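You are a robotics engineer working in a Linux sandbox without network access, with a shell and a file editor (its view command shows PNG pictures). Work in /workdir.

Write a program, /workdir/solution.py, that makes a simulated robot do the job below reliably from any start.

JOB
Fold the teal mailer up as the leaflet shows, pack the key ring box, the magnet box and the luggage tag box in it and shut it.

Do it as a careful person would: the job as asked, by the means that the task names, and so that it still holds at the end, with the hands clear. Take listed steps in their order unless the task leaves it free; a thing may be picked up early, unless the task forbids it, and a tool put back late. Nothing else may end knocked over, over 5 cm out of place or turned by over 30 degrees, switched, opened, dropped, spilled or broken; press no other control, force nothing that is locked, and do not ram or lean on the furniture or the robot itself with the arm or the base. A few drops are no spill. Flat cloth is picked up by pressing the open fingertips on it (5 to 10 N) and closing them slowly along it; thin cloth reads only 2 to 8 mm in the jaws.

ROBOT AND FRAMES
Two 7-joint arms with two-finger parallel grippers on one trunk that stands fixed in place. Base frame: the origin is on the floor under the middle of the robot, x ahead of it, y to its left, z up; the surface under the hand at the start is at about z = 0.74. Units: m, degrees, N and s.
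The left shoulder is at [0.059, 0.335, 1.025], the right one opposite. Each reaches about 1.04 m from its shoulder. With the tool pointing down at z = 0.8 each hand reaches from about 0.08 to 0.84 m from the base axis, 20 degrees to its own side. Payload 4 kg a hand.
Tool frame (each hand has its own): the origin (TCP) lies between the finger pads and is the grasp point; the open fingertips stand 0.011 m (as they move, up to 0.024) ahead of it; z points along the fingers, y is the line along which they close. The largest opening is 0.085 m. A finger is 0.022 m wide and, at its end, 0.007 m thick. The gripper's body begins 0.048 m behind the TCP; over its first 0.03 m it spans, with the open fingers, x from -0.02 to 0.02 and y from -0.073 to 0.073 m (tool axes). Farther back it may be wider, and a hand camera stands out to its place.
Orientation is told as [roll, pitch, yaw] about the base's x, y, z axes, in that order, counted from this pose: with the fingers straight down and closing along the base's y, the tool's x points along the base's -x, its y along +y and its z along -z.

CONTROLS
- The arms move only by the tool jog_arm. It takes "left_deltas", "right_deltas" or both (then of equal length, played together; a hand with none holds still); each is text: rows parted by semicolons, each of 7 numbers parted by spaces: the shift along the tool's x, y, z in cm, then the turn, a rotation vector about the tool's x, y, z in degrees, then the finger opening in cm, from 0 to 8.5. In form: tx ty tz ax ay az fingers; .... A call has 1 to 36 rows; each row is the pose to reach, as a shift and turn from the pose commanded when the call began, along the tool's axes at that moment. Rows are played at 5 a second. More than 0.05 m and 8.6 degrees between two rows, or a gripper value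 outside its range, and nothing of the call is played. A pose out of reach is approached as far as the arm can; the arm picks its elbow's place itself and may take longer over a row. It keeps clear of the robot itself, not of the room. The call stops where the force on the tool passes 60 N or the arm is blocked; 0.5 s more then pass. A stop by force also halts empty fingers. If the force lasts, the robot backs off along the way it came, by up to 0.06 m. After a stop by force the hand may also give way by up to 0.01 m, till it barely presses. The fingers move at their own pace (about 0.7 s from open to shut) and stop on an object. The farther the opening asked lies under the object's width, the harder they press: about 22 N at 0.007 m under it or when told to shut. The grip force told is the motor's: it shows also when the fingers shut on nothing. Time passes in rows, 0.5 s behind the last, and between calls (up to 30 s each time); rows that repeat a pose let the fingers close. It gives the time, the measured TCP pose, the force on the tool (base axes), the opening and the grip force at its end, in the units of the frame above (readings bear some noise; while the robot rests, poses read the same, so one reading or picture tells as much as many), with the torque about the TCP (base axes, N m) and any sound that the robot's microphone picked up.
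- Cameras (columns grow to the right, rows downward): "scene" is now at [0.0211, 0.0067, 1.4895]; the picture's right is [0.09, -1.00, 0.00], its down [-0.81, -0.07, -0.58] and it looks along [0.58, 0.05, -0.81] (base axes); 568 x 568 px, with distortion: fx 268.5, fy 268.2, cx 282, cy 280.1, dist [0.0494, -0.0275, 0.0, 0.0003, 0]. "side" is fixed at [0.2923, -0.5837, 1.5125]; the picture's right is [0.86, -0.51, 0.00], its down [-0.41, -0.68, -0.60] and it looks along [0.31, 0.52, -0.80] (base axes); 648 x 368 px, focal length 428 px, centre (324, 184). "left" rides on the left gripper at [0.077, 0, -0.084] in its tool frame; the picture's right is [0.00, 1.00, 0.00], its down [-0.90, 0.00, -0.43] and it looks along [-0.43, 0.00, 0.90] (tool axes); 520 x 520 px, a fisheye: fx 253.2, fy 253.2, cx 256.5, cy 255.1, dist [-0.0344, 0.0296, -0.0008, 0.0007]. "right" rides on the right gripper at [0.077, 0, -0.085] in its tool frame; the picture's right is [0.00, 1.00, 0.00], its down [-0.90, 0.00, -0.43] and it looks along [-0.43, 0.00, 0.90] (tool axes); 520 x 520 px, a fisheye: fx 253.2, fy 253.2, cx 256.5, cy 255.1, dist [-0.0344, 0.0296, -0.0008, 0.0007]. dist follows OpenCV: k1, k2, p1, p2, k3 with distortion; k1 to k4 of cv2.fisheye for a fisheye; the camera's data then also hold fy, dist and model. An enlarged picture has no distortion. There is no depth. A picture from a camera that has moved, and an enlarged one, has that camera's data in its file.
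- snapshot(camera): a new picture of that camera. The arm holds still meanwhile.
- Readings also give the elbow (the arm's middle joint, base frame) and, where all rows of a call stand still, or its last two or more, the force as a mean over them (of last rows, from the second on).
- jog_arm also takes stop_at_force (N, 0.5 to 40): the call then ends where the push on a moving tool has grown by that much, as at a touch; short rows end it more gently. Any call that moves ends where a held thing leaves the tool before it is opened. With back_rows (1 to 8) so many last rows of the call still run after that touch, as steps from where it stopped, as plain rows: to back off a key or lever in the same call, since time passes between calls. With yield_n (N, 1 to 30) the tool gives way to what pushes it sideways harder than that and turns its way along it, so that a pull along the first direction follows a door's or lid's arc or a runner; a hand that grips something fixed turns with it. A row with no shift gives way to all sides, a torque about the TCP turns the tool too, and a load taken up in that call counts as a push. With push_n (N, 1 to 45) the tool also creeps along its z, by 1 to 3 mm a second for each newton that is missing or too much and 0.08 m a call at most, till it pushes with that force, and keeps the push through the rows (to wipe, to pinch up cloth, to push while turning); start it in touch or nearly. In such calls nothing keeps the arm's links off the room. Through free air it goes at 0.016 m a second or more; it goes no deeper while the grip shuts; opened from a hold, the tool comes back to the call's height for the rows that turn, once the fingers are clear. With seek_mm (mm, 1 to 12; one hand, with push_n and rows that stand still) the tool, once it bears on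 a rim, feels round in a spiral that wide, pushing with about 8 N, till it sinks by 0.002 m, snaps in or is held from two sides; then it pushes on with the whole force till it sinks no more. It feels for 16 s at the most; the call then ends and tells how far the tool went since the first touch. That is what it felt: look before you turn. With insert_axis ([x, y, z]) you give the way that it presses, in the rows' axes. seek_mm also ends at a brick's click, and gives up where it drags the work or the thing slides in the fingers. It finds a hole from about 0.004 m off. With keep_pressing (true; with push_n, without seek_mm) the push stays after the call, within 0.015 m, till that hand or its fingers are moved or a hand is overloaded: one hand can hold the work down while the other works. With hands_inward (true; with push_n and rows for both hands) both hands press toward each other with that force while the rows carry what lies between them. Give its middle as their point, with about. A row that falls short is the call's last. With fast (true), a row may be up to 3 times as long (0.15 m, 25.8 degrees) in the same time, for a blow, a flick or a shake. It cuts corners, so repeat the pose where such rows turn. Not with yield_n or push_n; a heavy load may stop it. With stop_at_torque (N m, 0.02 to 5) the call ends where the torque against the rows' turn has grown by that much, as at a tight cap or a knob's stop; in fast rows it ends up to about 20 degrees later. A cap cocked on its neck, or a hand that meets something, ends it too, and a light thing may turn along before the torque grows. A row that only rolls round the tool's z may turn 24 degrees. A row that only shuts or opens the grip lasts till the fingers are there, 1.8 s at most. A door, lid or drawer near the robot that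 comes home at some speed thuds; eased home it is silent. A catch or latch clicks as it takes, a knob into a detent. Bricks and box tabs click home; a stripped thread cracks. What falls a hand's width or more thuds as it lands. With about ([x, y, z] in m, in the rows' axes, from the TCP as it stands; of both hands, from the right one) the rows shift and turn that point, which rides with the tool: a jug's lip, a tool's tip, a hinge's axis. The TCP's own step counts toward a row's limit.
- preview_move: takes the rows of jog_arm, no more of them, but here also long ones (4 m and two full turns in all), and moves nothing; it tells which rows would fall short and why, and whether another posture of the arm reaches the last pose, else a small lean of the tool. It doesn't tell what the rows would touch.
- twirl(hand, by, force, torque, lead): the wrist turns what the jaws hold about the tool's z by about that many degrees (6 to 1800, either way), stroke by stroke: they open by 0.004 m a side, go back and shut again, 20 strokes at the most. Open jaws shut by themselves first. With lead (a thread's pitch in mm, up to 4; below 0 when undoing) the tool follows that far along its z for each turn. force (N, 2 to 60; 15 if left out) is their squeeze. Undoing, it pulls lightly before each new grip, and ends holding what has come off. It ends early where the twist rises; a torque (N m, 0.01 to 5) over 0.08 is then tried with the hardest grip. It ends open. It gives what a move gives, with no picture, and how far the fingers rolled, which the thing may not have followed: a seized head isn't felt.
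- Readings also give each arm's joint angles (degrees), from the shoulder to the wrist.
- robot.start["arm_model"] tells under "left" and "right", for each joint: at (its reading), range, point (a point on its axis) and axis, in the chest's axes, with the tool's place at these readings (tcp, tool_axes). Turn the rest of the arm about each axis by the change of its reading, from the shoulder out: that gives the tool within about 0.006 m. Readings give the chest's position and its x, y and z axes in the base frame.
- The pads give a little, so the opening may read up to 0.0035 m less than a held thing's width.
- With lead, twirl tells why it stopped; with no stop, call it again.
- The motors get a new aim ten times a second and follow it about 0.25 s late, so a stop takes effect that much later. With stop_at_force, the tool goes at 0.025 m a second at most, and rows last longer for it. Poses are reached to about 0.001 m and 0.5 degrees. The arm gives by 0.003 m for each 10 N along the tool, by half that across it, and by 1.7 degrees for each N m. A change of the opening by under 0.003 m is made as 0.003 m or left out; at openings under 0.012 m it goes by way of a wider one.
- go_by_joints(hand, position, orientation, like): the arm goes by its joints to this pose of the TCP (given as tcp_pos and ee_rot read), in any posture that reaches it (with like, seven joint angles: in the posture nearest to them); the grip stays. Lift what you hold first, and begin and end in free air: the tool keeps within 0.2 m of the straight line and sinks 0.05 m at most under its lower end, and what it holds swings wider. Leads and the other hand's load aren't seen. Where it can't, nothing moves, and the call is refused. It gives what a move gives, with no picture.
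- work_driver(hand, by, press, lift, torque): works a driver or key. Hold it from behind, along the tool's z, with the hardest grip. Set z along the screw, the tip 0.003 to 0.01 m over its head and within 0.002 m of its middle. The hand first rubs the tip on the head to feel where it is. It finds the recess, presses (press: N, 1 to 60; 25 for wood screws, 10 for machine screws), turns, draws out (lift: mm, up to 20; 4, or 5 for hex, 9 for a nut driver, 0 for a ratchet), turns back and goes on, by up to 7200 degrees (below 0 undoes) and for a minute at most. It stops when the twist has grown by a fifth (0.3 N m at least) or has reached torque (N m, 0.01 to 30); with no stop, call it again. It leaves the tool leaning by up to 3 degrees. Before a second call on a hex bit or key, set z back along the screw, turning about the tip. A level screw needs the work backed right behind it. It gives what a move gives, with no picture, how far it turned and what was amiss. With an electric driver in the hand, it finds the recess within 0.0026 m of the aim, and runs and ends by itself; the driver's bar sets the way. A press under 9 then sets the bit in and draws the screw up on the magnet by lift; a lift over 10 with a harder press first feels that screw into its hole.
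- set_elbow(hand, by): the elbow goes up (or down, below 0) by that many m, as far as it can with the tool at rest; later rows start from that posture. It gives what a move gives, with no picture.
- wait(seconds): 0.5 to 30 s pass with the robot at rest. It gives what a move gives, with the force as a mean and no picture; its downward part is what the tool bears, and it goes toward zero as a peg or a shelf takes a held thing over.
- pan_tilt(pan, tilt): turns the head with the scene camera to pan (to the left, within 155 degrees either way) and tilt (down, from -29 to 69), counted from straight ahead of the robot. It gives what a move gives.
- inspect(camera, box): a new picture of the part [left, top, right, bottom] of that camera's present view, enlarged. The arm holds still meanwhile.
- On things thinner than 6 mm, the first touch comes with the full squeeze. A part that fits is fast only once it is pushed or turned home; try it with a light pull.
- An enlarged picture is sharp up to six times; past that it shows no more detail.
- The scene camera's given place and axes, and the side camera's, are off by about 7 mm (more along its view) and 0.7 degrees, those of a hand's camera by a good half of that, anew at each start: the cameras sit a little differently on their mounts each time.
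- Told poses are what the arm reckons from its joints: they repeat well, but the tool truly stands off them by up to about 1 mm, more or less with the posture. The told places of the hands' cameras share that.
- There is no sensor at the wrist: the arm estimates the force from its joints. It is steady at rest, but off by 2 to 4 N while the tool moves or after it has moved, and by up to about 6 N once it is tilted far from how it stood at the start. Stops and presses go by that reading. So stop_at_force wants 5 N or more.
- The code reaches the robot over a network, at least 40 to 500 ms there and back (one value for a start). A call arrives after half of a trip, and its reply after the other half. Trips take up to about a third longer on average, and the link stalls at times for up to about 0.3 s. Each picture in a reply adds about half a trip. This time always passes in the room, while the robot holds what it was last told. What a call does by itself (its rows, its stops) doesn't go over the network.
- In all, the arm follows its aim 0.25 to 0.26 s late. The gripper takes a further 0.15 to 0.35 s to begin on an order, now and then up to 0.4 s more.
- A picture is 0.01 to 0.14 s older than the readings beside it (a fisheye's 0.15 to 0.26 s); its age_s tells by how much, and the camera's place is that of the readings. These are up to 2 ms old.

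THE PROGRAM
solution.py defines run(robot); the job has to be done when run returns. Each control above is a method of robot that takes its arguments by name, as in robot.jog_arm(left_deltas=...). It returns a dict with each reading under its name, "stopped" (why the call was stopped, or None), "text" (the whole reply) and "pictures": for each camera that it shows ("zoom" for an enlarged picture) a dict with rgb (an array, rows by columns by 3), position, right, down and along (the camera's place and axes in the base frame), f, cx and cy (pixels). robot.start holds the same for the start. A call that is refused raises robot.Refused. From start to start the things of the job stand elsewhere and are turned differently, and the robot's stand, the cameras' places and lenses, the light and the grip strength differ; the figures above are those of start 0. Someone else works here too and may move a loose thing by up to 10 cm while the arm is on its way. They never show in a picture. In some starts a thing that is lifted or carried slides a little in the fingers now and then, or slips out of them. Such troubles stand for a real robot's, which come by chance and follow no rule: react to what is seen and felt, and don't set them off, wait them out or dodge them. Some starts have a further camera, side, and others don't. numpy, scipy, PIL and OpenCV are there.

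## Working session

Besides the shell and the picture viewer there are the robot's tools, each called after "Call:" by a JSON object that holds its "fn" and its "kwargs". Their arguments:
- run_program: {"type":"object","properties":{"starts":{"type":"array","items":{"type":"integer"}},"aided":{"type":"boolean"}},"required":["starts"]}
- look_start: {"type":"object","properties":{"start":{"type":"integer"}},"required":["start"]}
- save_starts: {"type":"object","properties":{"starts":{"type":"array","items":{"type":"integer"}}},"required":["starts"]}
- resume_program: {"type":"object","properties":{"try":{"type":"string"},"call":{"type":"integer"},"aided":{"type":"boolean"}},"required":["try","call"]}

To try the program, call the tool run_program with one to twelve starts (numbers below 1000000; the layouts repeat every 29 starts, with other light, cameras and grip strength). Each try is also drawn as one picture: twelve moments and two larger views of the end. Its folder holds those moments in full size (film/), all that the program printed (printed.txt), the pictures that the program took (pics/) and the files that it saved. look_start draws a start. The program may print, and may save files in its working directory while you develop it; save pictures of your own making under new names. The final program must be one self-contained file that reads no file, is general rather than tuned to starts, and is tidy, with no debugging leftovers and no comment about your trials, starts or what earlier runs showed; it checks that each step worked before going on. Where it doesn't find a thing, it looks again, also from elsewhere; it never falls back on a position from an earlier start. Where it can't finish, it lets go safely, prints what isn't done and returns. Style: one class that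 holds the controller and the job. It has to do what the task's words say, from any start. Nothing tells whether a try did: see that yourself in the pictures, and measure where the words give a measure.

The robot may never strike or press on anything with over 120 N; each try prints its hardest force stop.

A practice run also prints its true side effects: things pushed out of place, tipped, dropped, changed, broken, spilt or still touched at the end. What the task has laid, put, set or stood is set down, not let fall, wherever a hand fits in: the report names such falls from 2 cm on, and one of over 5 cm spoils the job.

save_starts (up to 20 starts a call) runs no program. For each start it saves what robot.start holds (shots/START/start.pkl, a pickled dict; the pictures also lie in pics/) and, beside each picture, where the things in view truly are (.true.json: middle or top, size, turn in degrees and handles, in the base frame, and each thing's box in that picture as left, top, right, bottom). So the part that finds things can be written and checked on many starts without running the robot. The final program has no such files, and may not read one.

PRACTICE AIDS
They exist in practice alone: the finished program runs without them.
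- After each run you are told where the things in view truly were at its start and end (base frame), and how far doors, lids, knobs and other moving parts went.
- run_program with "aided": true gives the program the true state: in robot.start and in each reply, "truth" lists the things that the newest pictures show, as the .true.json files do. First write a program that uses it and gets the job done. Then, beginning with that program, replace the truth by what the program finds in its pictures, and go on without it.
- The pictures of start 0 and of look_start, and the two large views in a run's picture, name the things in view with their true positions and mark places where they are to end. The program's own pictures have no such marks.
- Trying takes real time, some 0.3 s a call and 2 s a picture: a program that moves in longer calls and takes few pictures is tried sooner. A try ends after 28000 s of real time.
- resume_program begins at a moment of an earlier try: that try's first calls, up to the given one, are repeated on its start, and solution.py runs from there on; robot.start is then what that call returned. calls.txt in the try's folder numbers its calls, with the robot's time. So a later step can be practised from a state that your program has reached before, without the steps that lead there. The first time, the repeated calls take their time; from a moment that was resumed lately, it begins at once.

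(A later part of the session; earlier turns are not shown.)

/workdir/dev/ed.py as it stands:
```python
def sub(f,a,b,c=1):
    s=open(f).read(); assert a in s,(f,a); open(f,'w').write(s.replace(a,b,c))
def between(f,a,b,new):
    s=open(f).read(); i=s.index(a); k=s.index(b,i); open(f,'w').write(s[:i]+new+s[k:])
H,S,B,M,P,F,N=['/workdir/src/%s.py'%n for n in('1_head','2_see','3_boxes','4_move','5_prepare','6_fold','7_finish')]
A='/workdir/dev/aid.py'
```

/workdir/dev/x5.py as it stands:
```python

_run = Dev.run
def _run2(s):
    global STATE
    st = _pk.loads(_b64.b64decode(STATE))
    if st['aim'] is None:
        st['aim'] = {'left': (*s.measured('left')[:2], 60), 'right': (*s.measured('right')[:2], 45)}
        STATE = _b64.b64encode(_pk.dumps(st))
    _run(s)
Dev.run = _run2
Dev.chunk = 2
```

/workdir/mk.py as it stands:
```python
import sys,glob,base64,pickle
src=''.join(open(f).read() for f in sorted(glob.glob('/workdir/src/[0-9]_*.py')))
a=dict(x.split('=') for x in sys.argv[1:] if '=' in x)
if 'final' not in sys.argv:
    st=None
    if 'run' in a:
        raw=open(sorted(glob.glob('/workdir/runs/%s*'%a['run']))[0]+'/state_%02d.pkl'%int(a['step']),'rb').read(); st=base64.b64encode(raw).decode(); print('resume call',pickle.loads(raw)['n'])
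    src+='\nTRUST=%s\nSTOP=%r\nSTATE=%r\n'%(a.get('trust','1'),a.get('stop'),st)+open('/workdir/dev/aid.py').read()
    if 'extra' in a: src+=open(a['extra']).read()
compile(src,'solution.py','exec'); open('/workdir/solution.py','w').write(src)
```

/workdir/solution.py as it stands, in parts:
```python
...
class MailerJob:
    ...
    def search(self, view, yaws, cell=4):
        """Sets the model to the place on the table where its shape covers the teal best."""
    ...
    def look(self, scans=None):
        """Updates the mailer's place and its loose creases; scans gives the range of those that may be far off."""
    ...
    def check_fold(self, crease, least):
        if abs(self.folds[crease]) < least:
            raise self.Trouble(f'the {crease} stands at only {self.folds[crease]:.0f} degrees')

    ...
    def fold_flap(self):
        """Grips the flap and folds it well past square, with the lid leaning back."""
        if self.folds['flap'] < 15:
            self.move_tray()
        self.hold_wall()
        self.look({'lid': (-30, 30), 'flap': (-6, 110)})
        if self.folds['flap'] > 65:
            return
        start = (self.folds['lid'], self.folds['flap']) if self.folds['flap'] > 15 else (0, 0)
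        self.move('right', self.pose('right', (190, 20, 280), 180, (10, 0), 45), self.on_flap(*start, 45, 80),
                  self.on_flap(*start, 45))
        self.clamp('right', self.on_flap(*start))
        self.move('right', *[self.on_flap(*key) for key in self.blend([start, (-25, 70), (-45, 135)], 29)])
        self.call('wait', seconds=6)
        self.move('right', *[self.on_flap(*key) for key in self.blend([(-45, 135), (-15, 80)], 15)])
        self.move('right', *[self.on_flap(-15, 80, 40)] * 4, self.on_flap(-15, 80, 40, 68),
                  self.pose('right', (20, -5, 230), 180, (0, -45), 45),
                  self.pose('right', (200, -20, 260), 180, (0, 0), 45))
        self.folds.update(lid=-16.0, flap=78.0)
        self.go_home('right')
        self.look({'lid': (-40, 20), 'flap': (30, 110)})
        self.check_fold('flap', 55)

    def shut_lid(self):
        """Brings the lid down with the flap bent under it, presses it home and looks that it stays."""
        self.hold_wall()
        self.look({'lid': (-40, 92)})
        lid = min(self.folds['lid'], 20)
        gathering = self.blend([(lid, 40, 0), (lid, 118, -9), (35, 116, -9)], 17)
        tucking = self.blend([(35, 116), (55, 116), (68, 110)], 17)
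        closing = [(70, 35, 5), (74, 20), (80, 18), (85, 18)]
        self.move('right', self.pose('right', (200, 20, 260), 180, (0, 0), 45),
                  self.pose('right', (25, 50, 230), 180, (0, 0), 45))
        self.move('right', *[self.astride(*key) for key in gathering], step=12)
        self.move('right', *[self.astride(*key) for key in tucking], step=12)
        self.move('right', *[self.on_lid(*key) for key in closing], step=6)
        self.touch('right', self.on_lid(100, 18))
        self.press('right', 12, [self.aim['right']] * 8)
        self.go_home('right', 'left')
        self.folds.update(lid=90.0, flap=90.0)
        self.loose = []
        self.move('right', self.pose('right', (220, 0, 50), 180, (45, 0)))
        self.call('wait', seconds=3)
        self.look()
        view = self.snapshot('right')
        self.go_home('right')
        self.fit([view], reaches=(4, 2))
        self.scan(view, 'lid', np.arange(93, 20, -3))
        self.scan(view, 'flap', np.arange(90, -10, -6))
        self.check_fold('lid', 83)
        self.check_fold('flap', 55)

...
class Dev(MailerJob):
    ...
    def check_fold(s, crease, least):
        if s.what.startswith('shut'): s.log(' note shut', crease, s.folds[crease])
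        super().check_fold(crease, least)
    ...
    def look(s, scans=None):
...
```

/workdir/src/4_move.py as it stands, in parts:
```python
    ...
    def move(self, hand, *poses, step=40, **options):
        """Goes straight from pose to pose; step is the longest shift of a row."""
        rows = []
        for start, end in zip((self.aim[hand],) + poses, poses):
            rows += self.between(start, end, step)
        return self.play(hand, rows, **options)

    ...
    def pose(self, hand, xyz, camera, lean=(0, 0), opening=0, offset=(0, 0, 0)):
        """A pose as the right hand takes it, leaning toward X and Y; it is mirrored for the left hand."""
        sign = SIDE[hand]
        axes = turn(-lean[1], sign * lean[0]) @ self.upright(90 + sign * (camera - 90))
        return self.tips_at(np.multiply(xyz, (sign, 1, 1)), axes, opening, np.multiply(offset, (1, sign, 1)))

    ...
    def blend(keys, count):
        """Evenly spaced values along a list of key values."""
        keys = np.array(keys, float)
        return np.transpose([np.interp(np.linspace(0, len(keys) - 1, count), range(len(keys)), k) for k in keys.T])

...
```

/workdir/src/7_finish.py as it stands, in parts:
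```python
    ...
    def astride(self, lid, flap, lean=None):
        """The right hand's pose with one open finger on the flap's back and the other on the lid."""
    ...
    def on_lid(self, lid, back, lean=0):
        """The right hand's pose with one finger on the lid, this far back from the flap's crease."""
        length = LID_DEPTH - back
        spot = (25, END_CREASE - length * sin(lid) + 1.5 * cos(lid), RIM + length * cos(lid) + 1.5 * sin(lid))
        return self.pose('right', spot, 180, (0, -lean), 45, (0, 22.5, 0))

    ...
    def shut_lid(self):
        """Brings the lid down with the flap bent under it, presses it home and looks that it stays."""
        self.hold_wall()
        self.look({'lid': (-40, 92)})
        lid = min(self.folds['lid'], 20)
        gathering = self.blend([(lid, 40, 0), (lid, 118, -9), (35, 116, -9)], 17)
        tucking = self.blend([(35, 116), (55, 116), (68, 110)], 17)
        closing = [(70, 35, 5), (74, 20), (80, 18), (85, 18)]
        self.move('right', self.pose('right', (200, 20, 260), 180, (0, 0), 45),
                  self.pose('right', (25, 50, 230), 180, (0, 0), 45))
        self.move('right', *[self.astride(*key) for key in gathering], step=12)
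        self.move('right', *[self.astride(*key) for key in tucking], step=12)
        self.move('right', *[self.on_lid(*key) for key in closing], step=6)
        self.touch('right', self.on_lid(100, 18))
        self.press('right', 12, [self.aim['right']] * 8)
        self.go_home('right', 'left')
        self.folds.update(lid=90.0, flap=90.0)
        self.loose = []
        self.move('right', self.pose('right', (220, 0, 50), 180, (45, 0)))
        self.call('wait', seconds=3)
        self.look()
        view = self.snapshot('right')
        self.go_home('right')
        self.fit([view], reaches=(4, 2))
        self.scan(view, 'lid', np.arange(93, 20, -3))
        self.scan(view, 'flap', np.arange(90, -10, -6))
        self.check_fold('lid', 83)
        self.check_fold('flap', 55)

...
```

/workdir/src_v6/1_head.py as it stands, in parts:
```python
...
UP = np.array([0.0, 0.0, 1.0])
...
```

```bash
cd /workdir && grep -ho "'l': (-[0-9]*, -[0-9]*), 'f': ([0-9]*, [0-9]*)" runs/05[5-9]*/log.txt | grep -v "'f': ([0-9], " | sort | uniq -c | tr '\n' ';' | sed "s/  */ /g"; echo; PYTHONPATH=dev python3 - <<'E'
from ed import *
sub(N,"""        lid = min(self.folds['lid'], 20)
        gathering = self.blend([(lid, 40, 0), (lid, 118, -9), (35, 116, -9)], 17)
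        tucking = self.blend([(35, 116), (55, 116), (68, 110)], 17)
        closing = [(70, 35, 5), (74, 20), (80, 18), (85, 18)]
        self.move('right', self.pose('right', (200, 20, 260), 180, (0, 0), 45),
                  self.pose('right', (25, 50, 230), 180, (0, 0), 45))
        self.move('right', *[self.astride(*key) for key in gathering], step=12)
        self.move('right', *[self.astride(*key) for key in tucking], step=12)
        self.move('right', *[self.on_lid(*key) for key in closing], step=6)
""","""        gathering = [self.astride(lid, 117, -9) for lid in np.linspace(min(self.folds['lid'] - 1, 20), 35, 9)]
        tucking = [self.astride(*key) for key in self.blend([(35, 116), (55, 116), (68, 110)], 17)]
        closing = [self.on_lid(*key) for key in ((70, 35, 5), (74, 20), (80, 18), (85, 18))]
        self.move('right', self.pose('right', (200, 20, 260), 180, (0, 0), 45),
                  (gathering[0][0] + 70 * UP, *gathering[0][1:]))
        self.move('right', *gathering, step=10)
        self.move('right', *tucking, step=12)
        self.move('right', *closing, step=6)
""")
E
python3 mk.py run=061_start25 step=28 trust=0 extra=dev/x5.py
```

```text
 1 'l': (-12, -16), 'f': (75, 78); 1 'l': (-13, -14), 'f': (76, 77); 1 'l': (-14, -14), 'f': (76, 77); 4 'l': (-14, -15), 'f': (77, 78); 1 'l': (-14, -16), 'f': (77, 78); 2 'l': (-15, -15), 'f': (77, 78); 1 'l': (-15, -16), 'f': (77, 78);
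resume call 570
```

Call:
{"fn": "resume_program", "kwargs": {"try": "061_start25", "call": 570, "aided": true}}

```text
start 25: the program ran to its end; ended at 1367 s after 65 calls; force stops 0; side effects: none; picture: runs/065_start25/film.png
truly, at the start (base frame, m): teal mailer middle [0.337, 0.0, 0.741], turned -97.0 degrees; key ring box middle [0.573, 0.168, 0.748], turned -6.0 degrees; teal mailer inside top [0.341, -0.001, 0.743], turned -97.0 degrees; magnet box middle [0.389, -0.388, 0.748], turned 44.0 degrees; luggage tag box middle [0.48, 0.339, 0.748], turned 74.0 degrees; teal mailer right back ear middle [0.404, -0.127, 0.741], turned to 0.0 degrees (shut 90.0, open 0.0); teal mailer right lid wing middle [0.487, -0.129, 0.741], turned to 0.0 degrees (shut 90.0, open 0.0); teal mailer left inner wall middle [0.36, 0.197, 0.741], turned to -0.0 degrees (shut 90.0, open 0.0); teal mailer back wall middle [0.419, -0.01, 0.741], turned to -0.0 degrees (shut 90.0, open 0.0); teal mailer lid middle [0.5, -0.02, 0.741], turned to -0.0 degrees (shut 90.0, open 0.0); teal mailer right outer wall middle [0.321, -0.129, 0.741], turned to -0.0 degrees (shut 90.0, open 0.0); teal mailer right wall top middle [0.317, -0.164, 0.741], turned to -0.0 degrees (shut 90.0, open 0.0); teal mailer left wall top middle [0.356, 0.163, 0.741], turned to -0.0 degrees (shut 90.0, open 0.0); teal mailer right inner wall middle [0.313, -0.198, 0.741], turned to -0.0 degrees (shut 90.0, open 0.0); teal mailer left back ear middle [0.431, 0.107, 0.741], turned to 0.0 degrees (shut 90.0, open 0.0); teal mailer tuck flap middle [0.577, -0.029, 0.741], turned to -0.0 degrees (shut 90.0, open 0.0)
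truly, at the end (base frame, m): teal mailer middle [0.505, -0.062, 0.741], turned -86.0 degrees; key ring box middle [0.505, -0.062, 0.751], turned -86.0 degrees; teal mailer inside top [0.509, -0.062, 0.743], turned -86.0 degrees; magnet box middle [0.508, -0.062, 0.767], turned 94.0 degrees; luggage tag box middle [0.503, -0.062, 0.783], turned -87.0 degrees; teal mailer right wall top middle [0.511, -0.157, 0.804], turned to 94.3 degrees (shut 90.0, open 0.0); teal mailer right front ear middle [0.482, -0.159, 0.772], turned to 89.4 degrees (shut 90.0, open 0.0); teal mailer right outer wall middle [0.511, -0.16, 0.773], turned to 89.6 degrees (shut 90.0, open 0.0); teal mailer right lid wing middle [0.512, -0.149, 0.779], turned to 89.0 degrees (shut 90.0, open 0.0); teal mailer right inner wall middle [0.511, -0.153, 0.773], turned to 85.1 degrees (shut 90.0, open 0.0); teal mailer right back ear middle [0.539, -0.155, 0.771], turned to 89.5 degrees (shut 90.0, open 0.0); teal mailer lid middle [0.505, -0.062, 0.802], turned to 91.2 degrees (shut 90.0, open 0.0); teal mailer front wall middle [0.453, -0.065, 0.773], turned to 89.2 degrees (shut 90.0, open 0.0); teal mailer tuck flap middle [0.456, -0.065, 0.772], turned to 88.4 degrees (shut 90.0, open 0.0); teal mailer left wall top middle [0.499, 0.033, 0.804], turned to 93.7 degrees (shut 90.0, open 0.0)
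truly, parts that move: teal mailer right back ear turns from 90 (shut) to 0 (open) degrees: 0 at the start, 0 to 89.5 on the way, 89.5 at the end; teal mailer right lid wing turns from 90 (shut) to 0 (open) degrees: 0 at the start, 0 to 89 on the way, 89 at the end; teal mailer left inner wall turns from 90 (shut) to 0 (open) degrees: -0 at the start, -0 to 85.6 on the way, 85.6 at the end; teal mailer back wall turns from 90 (shut) to 0 (open) degrees: -0 at the start, -0 to 91.2 on the way, 91.2 at the end; teal mailer lid turns from 90 (shut) to 0 (open) degrees: -0 at the start, -19 to 91.5 on the way, 91.2 at the end; teal mailer right outer wall turns from 90 (shut) to 0 (open) degrees: -0 at the start, -0 to 89.6 on the way, 89.6 at the end; teal mailer right wall top turns from 90 (shut) to 0 (open) degrees: -0 at the start, -0 to 94.3 on the way, 94.3 at the end; teal mailer left wall top turns from 90 (shut) to 0 (open) degrees: -0 at the start, -0 to 93.8 on the way, 93.7 at the end
```

```bash
cd /workdir && grep -v "^   [0-9]" runs/065_start25/log.txt | sed 's/ bw=[0-9]*//; s/ fw=.* lw=/ lw=/; s/ rbe=.* rw=/ rw=/' | cut -c1-150 | sed -n '9,26p;$p'; grep "^   [0-9]" runs/065_start25/log.txt | sed -n 10,22p | cut -c1-150
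```

```text
 @ 581 r [ 244. -110.  299.] F [-2.  3. 25.] [ 0. -1.  2.] [505. -61. -86.] f=81 lw=90 l=-17 riw=85 rwt=94
 @ 582 r [222. -45. 279.] F [-2.  3. 26.] [-2. -1.  2.] [505. -61. -86.] f=81 lw=90 l=-17 riw=85 rwt=94
 @ 583 r [201.  19. 260.] F [-2.  2. 25.] [-2. -1.  1.] [505. -61. -86.] f=81 lw=90 l=-17 rwt=94 rw=89
 @ 584 r [130.  39. 245.] F [-2.  2. 25.] [-2. -1.  2.] [505. -62. -86.] f=81 lw=90 l=-17 rwt=94 rw=89
 @ 585 r [ 60.  58. 230.] F [-2.  2. 25.] [-1. -2.  1.] [505. -62. -86.] f=81 lw=90 l=-17 rwt=94 rw=89
 @ 586 r [ 25.  69. 223.] F [-2.  3. 26.] [-2. -1.  2.] [505. -62. -86.] f=81 lw=90 l=-17 rwt=94 rw=89
 @ 587 r [ 25.  70. 204.] F [-2.  3. 26.] [-2. -0.  2.] [505. -62. -86.] f=81 lw=90 l=-17 rwt=94 rw=89
 @ 588 r [ 25.  69. 182.] F [-2.  3. 26.] [-2. -0.  2.] [505. -62. -86.] f=81 lw=90 l=-17 rwt=94 rw=89
 @ 589 r [ 25.  69. 162.] F [-2.  3. 26.] [-1.  0.  3.] [505. -62. -86.] f=100 lw=90 l=-19 rwt=94 rw=89
 @ 590 r [ 25.  64. 153.] F [-2.  3. 26.] [-0.  0.  5.] [505. -62. -86.] f=113 lw=90 l=-16 rwt=94 rw=89
 @ 591 r [ 24.  54. 151.] F [-2.  3. 25.] [-0. -0.  3.] [505. -62. -86.] f=113 lw=90 l=-12 rwt=94 rw=89
 @ 592 r [ 25.  44. 149.] F [-2.  3. 26.] [3. 0. 4.] [505. -62. -86.] f=113 lw=90 l=-9 rwt=94 rw=89
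 @ 593 r [ 25.  34. 145.] F [-2.  3. 25.] [-0.  2.  3.] [505. -62. -86.] f=113 lw=90 l=-4 rwt=94 rw=89
 @ 594 r [ 25.  26. 140.] F [-2.  3. 25.] [1. 0. 4.] [505. -62. -86.] f=114 lw=90 l=2 rwt=94 rw=89
 @ 595 r [ 25.  17. 134.] F [-2.  3. 25.] [-0. -1.  4.] [505. -62. -86.] f=113 lw=90 l=9 rwt=94 rw=89
 @ 596 r [ 24.  10. 128.] F [-2.  3. 25.] [1. 0. 6.] [505. -62. -86.] f=113 lw=90 l=16 rwt=94 rw=89
 @ 597 r [ 25.   4. 122.] F [-2.  3. 25.] [ 1. -1.  7.] [505. -62. -86.] f=113 lw=90 l=23 rwt=94 rw=89
 @ 598 r [ 24.   1. 118.] F [-2.  3. 25.] [ 2. -1.  8.] [505. -62. -86.] f=112 lw=90 l=28 rwt=94 rw=89
END f=88 lw=90 l=91 rw=89 {'krb': [0, 0, 11, 0, 0], 'mb': [0, 3, 27, 0, 0], 'ltb': [0, -2, 43, -1, 0]} sim 1366 s real 144 calls 635
   584 jog right tip [130.1  38.5 244.6] F [-2.5 -1.1  1.8] w 44.7 q [  4  34 -21  69  10  82  71]  
   585 jog right tip [ 59.6  58.2 229.9] F [-0.7 -2.3  0.6] w 44.7 q [ 13  43 -20  56  11  90  65]  
   586 jog right tip [ 25.3  69.3 223.2] F [-1.7 -1.   1.7] w 44.7 q [ 17  48 -20  46  11  95  63]  
   587 jog right tip [ 24.9  69.5 203.7] F [-2.5 -0.5  2.5] w 44.7 q [ 17  49 -20  49  11  92  63]  
   588 jog right tip [ 24.7  68.9 182.3] F [-1.7 -0.1  1.7] w 44.7 q [ 16  50 -19  52  11  89  63]  
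   589 jog right tip [ 24.7  68.7 162.3] F [-0.6  0.3  2.9] w 45.1 q [ 16  50 -19  54  11  86  62]  
   590 jog right tip [ 24.8  63.7 153. ] F [-0.3  0.1  4.7] w 45.1 q [ 16  50 -19  57  11  84  62]  
   591 jog right tip [ 24.3  53.9 151. ] F [-0.1 -0.5  2.9] w 45.1 q [ 16  49 -20  60  11  82  62]  
   592 jog right tip [ 24.9  44.3 148.5] F [3.1 0.5 4. ] w 44.7 q [ 16  47 -20  63  11  80  61]  
   593 jog right tip [ 24.7  34.4 144.9] F [-0.5  2.4  3.1] w 45.6 q [ 16  46 -20  66  11  78  60]  
   594 jog right tip [ 24.6  26.2 140.2] F [1.2 0.2 4.4] w 45.6 q [ 16  46 -20  68  11  76  60]  
   595 jog right tip [ 24.6  16.8 134.3] F [-0.4 -1.1  3.7] w 45.6 q [ 15  45 -20  71  10  74  60]  
   596 jog right tip [ 24.3   9.8 128.1] F [1.2 0.3 5.5] w 45.6 q [ 15  44 -20  74  10  72  59]  
```

```bash
cd /workdir && grep -ho "stopped[^:]*: the held thing" runs/0[45]*/log.txt | sed 's/[0-9]\+/N/g' | sort | uniq -c; PYTHONPATH=dev python3 - <<'E'
from ed import *
sub(M,"""                rest = batch[int(re.search(r'row (\\d+)', stopped).group(1)) - 1:]
""","""                row = re.search(r'row (\\d+)', stopped)
                rest = batch[min(int(row.group(1)), len(batch)) - 1:] if row else batch[-1:]
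""")
sub(N,"""        if self.folds['flap'] > 65:
            return""","""        if self.folds['flap'] >= 65:
            return""")
sub(N,"""        self.look({'lid': (-40, 20), 'flap': (30, 110)})
        self.check_fold('flap', 55)""","""        self.look({'lid': (-40, 20), 'flap': (30, 110)})
        self.check_fold('flap', 65)""")
sub(N,'''"""Brings the lid down with the flap bent under it, presses it home and looks that it stays."""''',
 '''"""Takes the lid's corner between the open fingers, tucks the flap in, presses and looks that it stays."""''')
E
python3 mk.py final && diff final_v1.py solution.py; awk 'length>120' solution.py | wc -l; python3 -m pyflakes solution.py 2>&1 | head; python3 -c "import solution"
```

```text
    169 stopped in row N (left hand): the held thing
     64 stopped in row N (right hand): the held thing
551c551,552
<                 rest = batch[int(re.search(r'row (\d+)', stopped).group(1)) - 1:]
---
>                 row = re.search(r'row (\d+)', stopped)
>                 rest = batch[min(int(row.group(1)), len(batch)) - 1:] if row else batch[-1:]
617,618c618,622
<         stopped = self.call('go_by_joints', hand=hand, position=[float(v) for v in pose[0] / 1000],
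<                             orientation=[float(v) for v in angles], like=joints)['stopped']
---
>         for _ in range(3):
>             stopped = self.call('go_by_joints', hand=hand, position=[float(v) for v in pose[0] / 1000],
>                                 orientation=[float(v) for v in angles], like=joints)['stopped']
>             if not stopped or 'held thing' not in stopped:
>                 break
1427a1432,1433
>         if self.folds['flap'] >= 65:
>             return
1438d1443
<         self.go_home('right')
1439a1445
>         self.go_home('right')
1441c1447
<         self.check_fold('flap', 55)
---
>         self.check_fold('flap', 65)
1444c1450
<         """Brings the lid down with the flap bent under it, presses it home and looks that it stays."""
---
>         """Takes the lid's corner between the open fingers, tucks the flap in, presses and looks that it stays."""
1445a1452,1455
>         self.look({'lid': (-40, 92)})
>         gathering = [self.astride(lid, 117, -9) for lid in np.linspace(min(self.folds['lid'] - 1, 20), 35, 9)]
>         tucking = [self.astride(*key) for key in self.blend([(35, 116), (55, 116), (68, 110)], 17)]
>         closing = [self.on_lid(*key) for key in ((70, 35, 5), (74, 20), (80, 18), (85, 18))]
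1447,1453c1457,1460
<                   self.pose('right', (25, 50, 230), 180, (0, -20), 45))
<         gathering = self.blend([(-18, 50, 15), (-8, 85, 20), (15, 105, 15)], 13)
<         tucking = self.blend([(35, 116), (55, 116), (68, 110)], 17)
<         closing = [(70, 35, 5), (74, 20), (80, 18), (85, 18)]
<         self.move('right', *[self.astride(*key) for key in gathering], self.astride(25, 111, 10))
<         self.move('right', *[self.astride(*key) for key in tucking], step=12)
<         self.move('right', *[self.on_lid(*key) for key in closing], step=6)
---
>                   (gathering[0][0] + 70 * UP, *gathering[0][1:]))
>         self.move('right', *gathering, step=10)
>         self.move('right', *tucking, step=12)
>         self.move('right', *closing, step=6)
0
python3.13: No module named pyflakes
```

Call:
{"fn": "run_program", "kwargs": {"starts": [4060,4061,4062,4063,4064,4065,4066,4067,4068,4069,4070,4085]}}

```text
start 4060: the program ran to its end; ended at 1144 s after 513 calls; force stops 0; side effects: none; picture: runs/066_start4060/film.png
truly, at the start (base frame, m): teal mailer middle [0.482, 0.028, 0.741], turned -158.0 degrees; key ring box middle [0.447, 0.402, 0.748], turned 144.0 degrees; teal mailer inside top [0.484, 0.024, 0.743], turned -158.0 degrees; magnet box middle [0.364, -0.301, 0.748], turned -93.0 degrees; luggage tag box middle [0.432, 0.211, 0.748], turned 97.0 degrees; teal mailer lid middle [0.545, -0.124, 0.741], turned to -0.0 degrees (shut 90.0, open 0.0); teal mailer tuck flap middle [0.575, -0.196, 0.741], turned to -0.0 degrees (shut 90.0, open 0.0); teal mailer right lid wing middle [0.444, -0.166, 0.741], turned to 0.0 degrees (shut 90.0, open 0.0); teal mailer back wall middle [0.514, -0.049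, 0.741], turned to -0.0 degrees (shut 90.0, open 0.0); teal mailer right back ear middle [0.405, -0.093, 0.741], turned to 0.0 degrees (shut 90.0, open 0.0); teal mailer left lid wing middle [0.647, -0.082, 0.741], turned to 0.0 degrees (shut 90.0, open 0.0); teal mailer left back ear middle [0.622, -0.003, 0.741], turned to 0.0 degrees (shut 90.0, open 0.0); teal mailer right outer wall middle [0.362, -0.022, 0.741], turned to -0.0 degrees (shut 90.0, open 0.0); teal mailer right wall top middle [0.33, -0.036, 0.741], turned to -0.0 degrees (shut 90.0, open 0.0); teal mailer left front ear middle [0.56, 0.148, 0.741], turned to -0.0 degrees (shut 90.0, open 0.0); teal mailer front wall middle [0.451, 0.104, 0.741], turned to 0.0 degrees (shut 90.0, open 0.0)
truly, at the end (base frame, m): teal mailer middle [0.503, -0.051, 0.741], turned -89.0 degrees; key ring box middle [0.506, -0.05, 0.751], turned 91.0 degrees; teal mailer inside top [0.507, -0.051, 0.743], turned -89.0 degrees; magnet box middle [0.505, -0.051, 0.767], turned -89.0 degrees; luggage tag box middle [0.506, -0.049, 0.783], turned 91.0 degrees; teal mailer right wall top middle [0.504, -0.146, 0.804], turned to 94.1 degrees (shut 90.0, open 0.0); teal mailer right front ear middle [0.475, -0.146, 0.772], turned to 89.4 degrees (shut 90.0, open 0.0); teal mailer right outer wall middle [0.504, -0.149, 0.773], turned to 89.6 degrees (shut 90.0, open 0.0); teal mailer right lid wing middle [0.505, -0.138, 0.779], turned to 89.9 degrees (shut 90.0, open 0.0); teal mailer right inner wall middle [0.504, -0.142, 0.773], turned to 85.2 degrees (shut 90.0, open 0.0); teal mailer right back ear middle [0.532, -0.146, 0.771], turned to 89.5 degrees (shut 90.0, open 0.0); teal mailer lid middle [0.503, -0.051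, 0.802], turned to 91.3 degrees (shut 90.0, open 0.0); teal mailer left wall top middle [0.502, 0.044, 0.804], turned to 93.8 degrees (shut 90.0, open 0.0); teal mailer front wall middle [0.451, -0.051, 0.773], turned to 89.2 degrees (shut 90.0, open 0.0); teal mailer tuck flap middle [0.454, -0.051, 0.772], turned to 88.3 degrees (shut 90.0, open 0.0); teal mailer left front ear middle [0.472, 0.044, 0.772], turned to 89.4 degrees (shut 90.0, open 0.0)
truly, parts that move: teal mailer lid turns from 90 (shut) to 0 (open) degrees: -0 at the start, -37.1 to 91.5 on the way, 91.3 at the end; teal mailer tuck flap turns from 90 (shut) to 0 (open) degrees: -0 at the start, -0.2 to 131.7 on the way, 88.3 at the end; teal mailer right lid wing turns from 90 (shut) to 0 (open) degrees: 0 at the start, 0 to 152.8 on the way, 89.9 at the end; teal mailer back wall turns from 90 (shut) to 0 (open) degrees: -0 at the start, -0 to 153 on the way, 91.2 at the end; teal mailer right back ear turns from 90 (shut) to 0 (open) degrees: 0 at the start, -46.5 to 148.2 on the way, 89.5 at the end; teal mailer left lid wing turns from 90 (shut) to 0 (open) degrees: 0 at the start, 0 to 151.6 on the way, 89 at the end; teal mailer left back ear turns from 90 (shut) to 0 (open) degrees: 0 at the start, -46.5 to 147 on the way, 89.5 at the end; teal mailer right outer wall turns from 90 (shut) to 0 (open) degrees: -0 at the start, -0 to 90.4 on the way, 89.6 at the end
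The mailer is folded, packed and shut.

start 4061: the program ran to its end; ended at 1120 s after 513 calls; force stops 0; side effects: none; picture: runs/066_start4061/film.png
truly, at the start (base frame, m): teal mailer middle [0.402, 0.045, 0.741], turned -101.0 degrees; key ring box middle [0.577, 0.301, 0.748], turned 62.0 degrees; teal mailer inside top [0.406, 0.044, 0.743], turned -101.0 degrees; magnet box middle [0.615, -0.296, 0.748], turned 54.0 degrees; luggage tag box middle [0.392, 0.362, 0.748], turned 160.0 degrees; teal mailer right back ear middle [0.46, -0.086, 0.741], turned to 0.0 degrees (shut 90.0, open 0.0); teal mailer left inner wall middle [0.44, 0.24, 0.741], turned to -0.0 degrees (shut 90.0, open 0.0); teal mailer right wall top middle [0.371, -0.117, 0.741], turned to -0.0 degrees (shut 90.0, open 0.0); teal mailer right outer wall middle [0.378, -0.083, 0.741], turned to -0.0 degrees (shut 90.0, open 0.0); teal mailer right inner wall middle [0.364, -0.15, 0.741], turned to 0.0 degrees (shut 90.0, open 0.0); teal mailer left wall top middle [0.434, 0.207, 0.741], turned to -0.0 degrees (shut 90.0, open 0.0); teal mailer right lid wing middle [0.543, -0.095, 0.741], turned to 0.0 degrees (shut 90.0, open 0.0); teal mailer left outer wall middle [0.427, 0.173, 0.741], turned to -0.0 degrees (shut 90.0, open 0.0); teal mailer back wall middle [0.484, 0.029, 0.741], turned to -0.0 degrees (shut 90.0, open 0.0); teal mailer right front ear middle [0.3, -0.055, 0.741], turned to -0.0 degrees (shut 90.0, open 0.0); teal mailer left back ear middle [0.505, 0.145, 0.741], turned to 0.0 degrees (shut 90.0, open 0.0)
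truly, at the end (base frame, m): teal mailer middle [0.505, -0.051, 0.741], turned -88.0 degrees; key ring box middle [0.511, -0.05, 0.751], turned -88.0 degrees; teal mailer inside top [0.509, -0.051, 0.743], turned -88.0 degrees; magnet box middle [0.512, -0.05, 0.767], turned 93.0 degrees; luggage tag box middle [0.512, -0.051, 0.783], turned 92.0 degrees; teal mailer right wall top middle [0.508, -0.146, 0.804], turned to 94.2 degrees (shut 90.0, open 0.0); teal mailer right front ear middle [0.479, -0.147, 0.772], turned to 89.4 degrees (shut 90.0, open 0.0); teal mailer right outer wall middle [0.508, -0.15, 0.773], turned to 89.6 degrees (shut 90.0, open 0.0); teal mailer right lid wing middle [0.509, -0.138, 0.779], turned to 90.0 degrees (shut 90.0, open 0.0); teal mailer right inner wall middle [0.508, -0.143, 0.773], turned to 85.1 degrees (shut 90.0, open 0.0); teal mailer right back ear middle [0.536, -0.145, 0.771], turned to 89.5 degrees (shut 90.0, open 0.0); teal mailer lid middle [0.506, -0.051, 0.802], turned to 91.3 degrees (shut 90.0, open 0.0); teal mailer left wall top middle [0.503, 0.044, 0.804], turned to 93.8 degrees (shut 90.0, open 0.0); teal mailer front wall middle [0.453, -0.053, 0.773], turned to 89.2 degrees (shut 90.0, open 0.0); teal mailer tuck flap middle [0.456, -0.053, 0.772], turned to 88.3 degrees (shut 90.0, open 0.0); teal mailer left front ear middle [0.474, 0.043, 0.772], turned to 89.4 degrees (shut 90.0, open 0.0)
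truly, parts that move: teal mailer right back ear turns from 90 (shut) to 0 (open) degrees: 0 at the start, -35.8 to 151.9 on the way, 89.5 at the end; teal mailer left inner wall turns from 90 (shut) to 0 (open) degrees: -0 at the start, -0.1 to 110.4 on the way, 85.5 at the end; teal mailer right wall top turns from 90 (shut) to 0 (open) degrees: -0 at the start, -0 to 94.9 on the way, 94.2 at the end; teal mailer right outer wall turns from 90 (shut) to 0 (open) degrees: -0 at the start, -0 to 90.4 on the way, 89.6 at the end; teal mailer right inner wall turns from 90 (shut) to 0 (open) degrees: 0 at the start, 0 to 109.5 on the way, 85.1 at the end; teal mailer left wall top turns from 90 (shut) to 0 (open) degrees: -0 at the start, -0.6 to 98.4 on the way, 93.8 at the end; teal mailer right lid wing turns from 90 (shut) to 0 (open) degrees: 0 at the start, 0 to 155 on the way, 90 at the end; teal mailer left outer wall turns from 90 (shut) to 0 (open) degrees: -0 at the start, -0.8 to 90.4 on the way, 89.6 at the end
The mailer is folded, packed and shut.

start 4062: the program ran to its end; ended at 1352 s after 567 calls; force stops 0; side effects: none; picture: runs/066_start4062/film.png
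truly, at the start (base frame, m): teal mailer middle [0.644, -0.041, 0.741], turned 87.0 degrees; key ring box middle [0.423, 0.403, 0.748], turned 22.0 degrees; teal mailer inside top [0.64, -0.041, 0.743], turned 87.0 degrees; magnet box middle [0.487, -0.322, 0.748], turned -30.0 degrees; luggage tag box middle [0.708, 0.412, 0.748], turned -140.0 degrees; teal mailer left back ear middle [0.557, -0.155, 0.741], turned to 0.0 degrees (shut 90.0, open 0.0); teal mailer left lid wing middle [0.474, -0.143, 0.741], turned to 0.0 degrees (shut 90.0, open 0.0); teal mailer left outer wall middle [0.637, -0.171, 0.741], turned to -0.0 degrees (shut 90.0, open 0.0); teal mailer back wall middle [0.56, -0.037, 0.741], turned to -0.0 degrees (shut 90.0, open 0.0); teal mailer left wall top middle [0.636, -0.206, 0.741], turned to -0.0 degrees (shut 90.0, open 0.0); teal mailer lid middle [0.479, -0.034, 0.741], turned to -0.0 degrees (shut 90.0, open 0.0); teal mailer left inner wall middle [0.634, -0.24, 0.741], turned to -0.0 degrees (shut 90.0, open 0.0); teal mailer tuck flap middle [0.402, -0.03, 0.741], turned to -0.0 degrees (shut 90.0, open 0.0); teal mailer left front ear middle [0.719, -0.162, 0.741], turned to -0.0 degrees (shut 90.0, open 0.0); teal mailer right lid wing middle [0.484, 0.076, 0.741], turned to 0.0 degrees (shut 90.0, open 0.0); teal mailer right back ear middle [0.568, 0.08, 0.741], turned to 0.0 degrees (shut 90.0, open 0.0)
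truly, at the end (base frame, m): teal mailer middle [0.507, -0.05, 0.741], turned -91.0 degrees; key ring box middle [0.513, -0.049, 0.751], turned -91.0 degrees; teal mailer inside top [0.511, -0.051, 0.743], turned -91.0 degrees; magnet box middle [0.514, -0.05, 0.767], turned 90.0 degrees; luggage tag box middle [0.511, -0.049, 0.783], turned 89.0 degrees; teal mailer right wall top middle [0.505, -0.146, 0.804], turned to 94.1 degrees (shut 90.0, open 0.0); teal mailer right front ear middle [0.476, -0.145, 0.772], turned to 89.4 degrees (shut 90.0, open 0.0); teal mailer right outer wall middle [0.505, -0.149, 0.773], turned to 89.6 degrees (shut 90.0, open 0.0); teal mailer right lid wing middle [0.506, -0.137, 0.779], turned to 90.0 degrees (shut 90.0, open 0.0); teal mailer right inner wall middle [0.505, -0.142, 0.773], turned to 85.3 degrees (shut 90.0, open 0.0); teal mailer right back ear middle [0.533, -0.146, 0.771], turned to 89.5 degrees (shut 90.0, open 0.0); teal mailer lid middle [0.507, -0.05, 0.802], turned to 91.3 degrees (shut 90.0, open 0.0); teal mailer left wall top middle [0.509, 0.045, 0.804], turned to 93.8 degrees (shut 90.0, open 0.0); teal mailer front wall middle [0.455, -0.049, 0.773], turned to 89.2 degrees (shut 90.0, open 0.0); teal mailer tuck flap middle [0.458, -0.049, 0.772], turned to 88.3 degrees (shut 90.0, open 0.0); teal mailer left front ear middle [0.48, 0.045, 0.772], turned to 89.4 degrees (shut 90.0, open 0.0)
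truly, parts that move: teal mailer left back ear turns from 90 (shut) to 0 (open) degrees: 0 at the start, -38.2 to 150.4 on the way, 89.5 at the end; teal mailer left lid wing turns from 90 (shut) to 0 (open) degrees: 0 at the start, 0 to 151.1 on the way, 89 at the end; teal mailer left outer wall turns from 90 (shut) to 0 (open) degrees: -0 at the start, -1 to 90.4 on the way, 89.6 at the end; teal mailer back wall turns from 90 (shut) to 0 (open) degrees: -0 at the start, -0 to 150.8 on the way, 91.2 at the end; teal mailer left wall top turns from 90 (shut) to 0 (open) degrees: -0 at the start, -0.6 to 98.7 on the way, 93.8 at the end; teal mailer lid turns from 90 (shut) to 0 (open) degrees: -0 at the start, -38.2 to 91.5 on the way, 91.3 at the end; teal mailer left inner wall turns from 90 (shut) to 0 (open) degrees: -0 at the start, -0.2 to 109.5 on the way, 85.6 at the end; teal mailer tuck flap turns from 90 (shut) to 0 (open) degrees: -0 at the start, -0.3 to 132.1 on the way, 88.3 at the end
The mailer is folded, packed and shut.

start 4063: the program ran to its end; ended at 1235 s after 530 calls; force stops 0; side effects: none; picture: runs/066_start4063/film.png
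truly, at the start (base frame, m): teal mailer middle [0.438, -0.028, 0.741], turned -101.0 degrees; key ring box middle [0.567, 0.245, 0.748], turned 93.0 degrees; teal mailer inside top [0.442, -0.029, 0.743], turned -101.0 degrees; magnet box middle [0.666, -0.282, 0.748], turned -166.0 degrees; luggage tag box middle [0.644, 0.149, 0.748], turned 118.0 degrees; teal mailer right back ear middle [0.496, -0.159, 0.741], turned to 0.0 degrees (shut 90.0, open 0.0); teal mailer right lid wing middle [0.578, -0.167, 0.741], turned to 0.0 degrees (shut 90.0, open 0.0); teal mailer right outer wall middle [0.413, -0.156, 0.741], turned to -0.0 degrees (shut 90.0, open 0.0); teal mailer right wall top middle [0.407, -0.19, 0.741], turned to -0.0 degrees (shut 90.0, open 0.0); teal mailer right inner wall middle [0.4, -0.223, 0.741], turned to -0.0 degrees (shut 90.0, open 0.0); teal mailer back wall middle [0.519, -0.044, 0.741], turned to -0.0 degrees (shut 90.0, open 0.0); teal mailer lid middle [0.599, -0.059, 0.741], turned to -0.0 degrees (shut 90.0, open 0.0); teal mailer right front ear middle [0.335, -0.128, 0.741], turned to -0.0 degrees (shut 90.0, open 0.0); teal mailer tuck flap middle [0.676, -0.074, 0.741], turned to -0.0 degrees (shut 90.0, open 0.0); teal mailer left inner wall middle [0.475, 0.167, 0.741], turned to -0.0 degrees (shut 90.0, open 0.0); teal mailer left wall top middle [0.469, 0.134, 0.741], turned to -0.0 degrees (shut 90.0, open 0.0)
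truly, at the end (base frame, m): teal mailer middle [0.501, -0.051, 0.741], turned -89.0 degrees; key ring box middle [0.506, -0.05, 0.751], turned 91.0 degrees; teal mailer inside top [0.505, -0.051, 0.743], turned -89.0 degrees; magnet box middle [0.506, -0.051, 0.767], turned -89.0 degrees; luggage tag box middle [0.504, -0.049, 0.783], turned 91.0 degrees; teal mailer right wall top middle [0.503, -0.146, 0.804], turned to 94.3 degrees (shut 90.0, open 0.0); teal mailer right front ear middle [0.473, -0.147, 0.772], turned to 89.4 degrees (shut 90.0, open 0.0); teal mailer right outer wall middle [0.503, -0.149, 0.773], turned to 89.6 degrees (shut 90.0, open 0.0); teal mailer right lid wing middle [0.504, -0.138, 0.779], turned to 89.9 degrees (shut 90.0, open 0.0); teal mailer right inner wall middle [0.503, -0.142, 0.773], turned to 85.0 degrees (shut 90.0, open 0.0); teal mailer right back ear middle [0.531, -0.146, 0.771], turned to 89.5 degrees (shut 90.0, open 0.0); teal mailer lid middle [0.501, -0.051, 0.802], turned to 91.3 degrees (shut 90.0, open 0.0); teal mailer left wall top middle [0.5, 0.044, 0.804], turned to 93.5 degrees (shut 90.0, open 0.0); teal mailer front wall middle [0.449, -0.052, 0.773], turned to 89.2 degrees (shut 90.0, open 0.0); teal mailer tuck flap middle [0.452, -0.052, 0.772], turned to 88.3 degrees (shut 90.0, open 0.0); teal mailer left front ear middle [0.47, 0.044, 0.772], turned to 89.4 degrees (shut 90.0, open 0.0)
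truly, parts that move: teal mailer right back ear turns from 90 (shut) to 0 (open) degrees: 0 at the start, -48.8 to 149.8 on the way, 89.5 at the end; teal mailer right lid wing turns from 90 (shut) to 0 (open) degrees: 0 at the start, 0 to 152.9 on the way, 89.9 at the end; teal mailer right outer wall turns from 90 (shut) to 0 (open) degrees: -0 at the start, -0 to 90.2 on the way, 89.6 at the end; teal mailer right wall top turns from 90 (shut) to 0 (open) degrees: -0 at the start, -0 to 94.4 on the way, 94.3 at the end; teal mailer right inner wall turns from 90 (shut) to 0 (open) degrees: -0 at the start, -0 to 109.3 on the way, 85 at the end; teal mailer back wall turns from 90 (shut) to 0 (open) degrees: -0 at the start, -0 to 153.6 on the way, 91.2 at the end; teal mailer lid turns from 90 (shut) to 0 (open) degrees: -0 at the start, -38.3 to 91.5 on the way, 91.3 at the end; teal mailer right front ear turns from 90 (shut) to 0 (open) degrees: -0 at the start, -46.6 to 155.1 on the way, 89.4 at the end
The mailer is folded, packed and shut.

start 4064: the program ran to its end; ended at 1141 s after 536 calls; force stops 0; side effects: none; picture: runs/066_start4064/film.png
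truly, at the start (base frame, m): teal mailer middle [0.449, -0.073, 0.741], turned -96.0 degrees; key ring box middle [0.404, 0.285, 0.748], turned 177.0 degrees; teal mailer inside top [0.453, -0.073, 0.743], turned -96.0 degrees; magnet box middle [0.52, -0.327, 0.748], turned 158.0 degrees; luggage tag box middle [0.622, 0.2, 0.748], turned -163.0 degrees; teal mailer left inner wall middle [0.47, 0.125, 0.741], turned to -0.0 degrees (shut 90.0, open 0.0); teal mailer left wall top middle [0.466, 0.091, 0.741], turned to -0.0 degrees (shut 90.0, open 0.0); teal mailer left outer wall middle [0.463, 0.056, 0.741], turned to -0.0 degrees (shut 90.0, open 0.0); teal mailer left back ear middle [0.543, 0.036, 0.741], turned to 0.0 degrees (shut 90.0, open 0.0); teal mailer right inner wall middle [0.429, -0.271, 0.741], turned to -0.0 degrees (shut 90.0, open 0.0); teal mailer right wall top middle [0.432, -0.237, 0.741], turned to -0.0 degrees (shut 90.0, open 0.0); teal mailer right outer wall middle [0.436, -0.202, 0.741], turned to -0.0 degrees (shut 90.0, open 0.0); teal mailer right back ear middle [0.518, -0.198, 0.741], turned to 0.0 degrees (shut 90.0, open 0.0); teal mailer left lid wing middle [0.624, 0.02, 0.741], turned to 0.0 degrees (shut 90.0, open 0.0); teal mailer left front ear middle [0.38, 0.053, 0.741], turned to -0.0 degrees (shut 90.0, open 0.0); teal mailer right front ear middle [0.356, -0.181, 0.741], turned to -0.0 degrees (shut 90.0, open 0.0)
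truly, at the end (base frame, m): teal mailer middle [0.507, -0.05, 0.741], turned -88.0 degrees; key ring box middle [0.511, -0.05, 0.751], turned 92.0 degrees; teal mailer inside top [0.511, -0.05, 0.743], turned -88.0 degrees; magnet box middle [0.514, -0.049, 0.767], turned -88.0 degrees; luggage tag box middle [0.507, -0.05, 0.783], turned 92.0 degrees; teal mailer right wall top middle [0.509, -0.145, 0.804], turned to 94.0 degrees (shut 90.0, open 0.0); teal mailer right front ear middle [0.48, -0.146, 0.772], turned to 89.4 degrees (shut 90.0, open 0.0); teal mailer right outer wall middle [0.51, -0.149, 0.773], turned to 89.6 degrees (shut 90.0, open 0.0); teal mailer right lid wing middle [0.511, -0.137, 0.779], turned to 89.0 degrees (shut 90.0, open 0.0); teal mailer right inner wall middle [0.509, -0.142, 0.773], turned to 85.4 degrees (shut 90.0, open 0.0); teal mailer right back ear middle [0.538, -0.144, 0.771], turned to 89.5 degrees (shut 90.0, open 0.0); teal mailer lid middle [0.507, -0.05, 0.802], turned to 91.3 degrees (shut 90.0, open 0.0); teal mailer left wall top middle [0.504, 0.045, 0.804], turned to 93.9 degrees (shut 90.0, open 0.0); teal mailer front wall middle [0.455, -0.052, 0.773], turned to 89.2 degrees (shut 90.0, open 0.0); teal mailer tuck flap middle [0.458, -0.052, 0.772], turned to 88.3 degrees (shut 90.0, open 0.0); teal mailer left front ear middle [0.475, 0.044, 0.772], turned to 89.4 degrees (shut 90.0, open 0.0)
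truly, parts that move: teal mailer left inner wall turns from 90 (shut) to 0 (open) degrees: -0 at the start, -0.1 to 109.9 on the way, 85.4 at the end; teal mailer left wall top turns from 90 (shut) to 0 (open) degrees: -0 at the start, -0.6 to 98.3 on the way, 93.9 at the end; teal mailer left outer wall turns from 90 (shut) to 0 (open) degrees: -0 at the start, -0.7 to 90.4 on the way, 89.6 at the end; teal mailer left back ear turns from 90 (shut) to 0 (open) degrees: 0 at the start, -34.1 to 150.3 on the way, 89.5 at the end; teal mailer right inner wall turns from 90 (shut) to 0 (open) degrees: -0 at the start, -0 to 99.6 on the way, 85.4 at the end; teal mailer right wall top turns from 90 (shut) to 0 (open) degrees: -0 at the start, -0 to 94 on the way, 94 at the end; teal mailer right outer wall turns from 90 (shut) to 0 (open) degrees: -0 at the start, -0 to 90.3 on the way, 89.6 at the end; teal mailer right back ear turns from 90 (shut) to 0 (open) degrees: 0 at the start, -34.1 to 148.8 on the way, 89.5 at the end
While trying to fold the flap: the flap stands at only 54 degrees.
The mailer is folded, packed and shut.

start 4065: the program ran to its end; ended at 1306 s after 537 calls; force stops 0; side effects: none; picture: runs/066_start4065/film.png
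truly, at the start (base frame, m): teal mailer middle [0.399, -0.109, 0.741], turned -57.0 degrees; key ring box middle [0.595, 0.284, 0.748], turned -68.0 degrees; teal mailer inside top [0.402, -0.106, 0.743], turned -57.0 degrees; magnet box middle [0.616, -0.29, 0.748], turned -74.0 degrees; luggage tag box middle [0.553, 0.162, 0.748], turned -107.0 degrees; teal mailer left lid wing middle [0.478, 0.073, 0.741], turned to 0.0 degrees (shut 90.0, open 0.0); teal mailer right inner wall middle [0.506, -0.276, 0.741], turned to -0.0 degrees (shut 90.0, open 0.0); teal mailer right wall top middle [0.488, -0.248, 0.741], turned to -0.0 degrees (shut 90.0, open 0.0); teal mailer right outer wall middle [0.469, -0.218, 0.741], turned to -0.0 degrees (shut 90.0, open 0.0); teal mailer right front ear middle [0.394, -0.252, 0.741], turned to -0.0 degrees (shut 90.0, open 0.0); teal mailer tuck flap middle [0.603, 0.022, 0.741], turned to -0.0 degrees (shut 90.0, open 0.0); teal mailer left back ear middle [0.404, 0.034, 0.741], turned to 0.0 degrees (shut 90.0, open 0.0); teal mailer right back ear middle [0.531, -0.164, 0.741], turned to 0.0 degrees (shut 90.0, open 0.0); teal mailer lid middle [0.538, -0.02, 0.741], turned to -0.0 degrees (shut 90.0, open 0.0); teal mailer back wall middle [0.469, -0.064, 0.741], turned to -0.0 degrees (shut 90.0, open 0.0); teal mailer right lid wing middle [0.597, -0.113, 0.741], turned to 0.0 degrees (shut 90.0, open 0.0)
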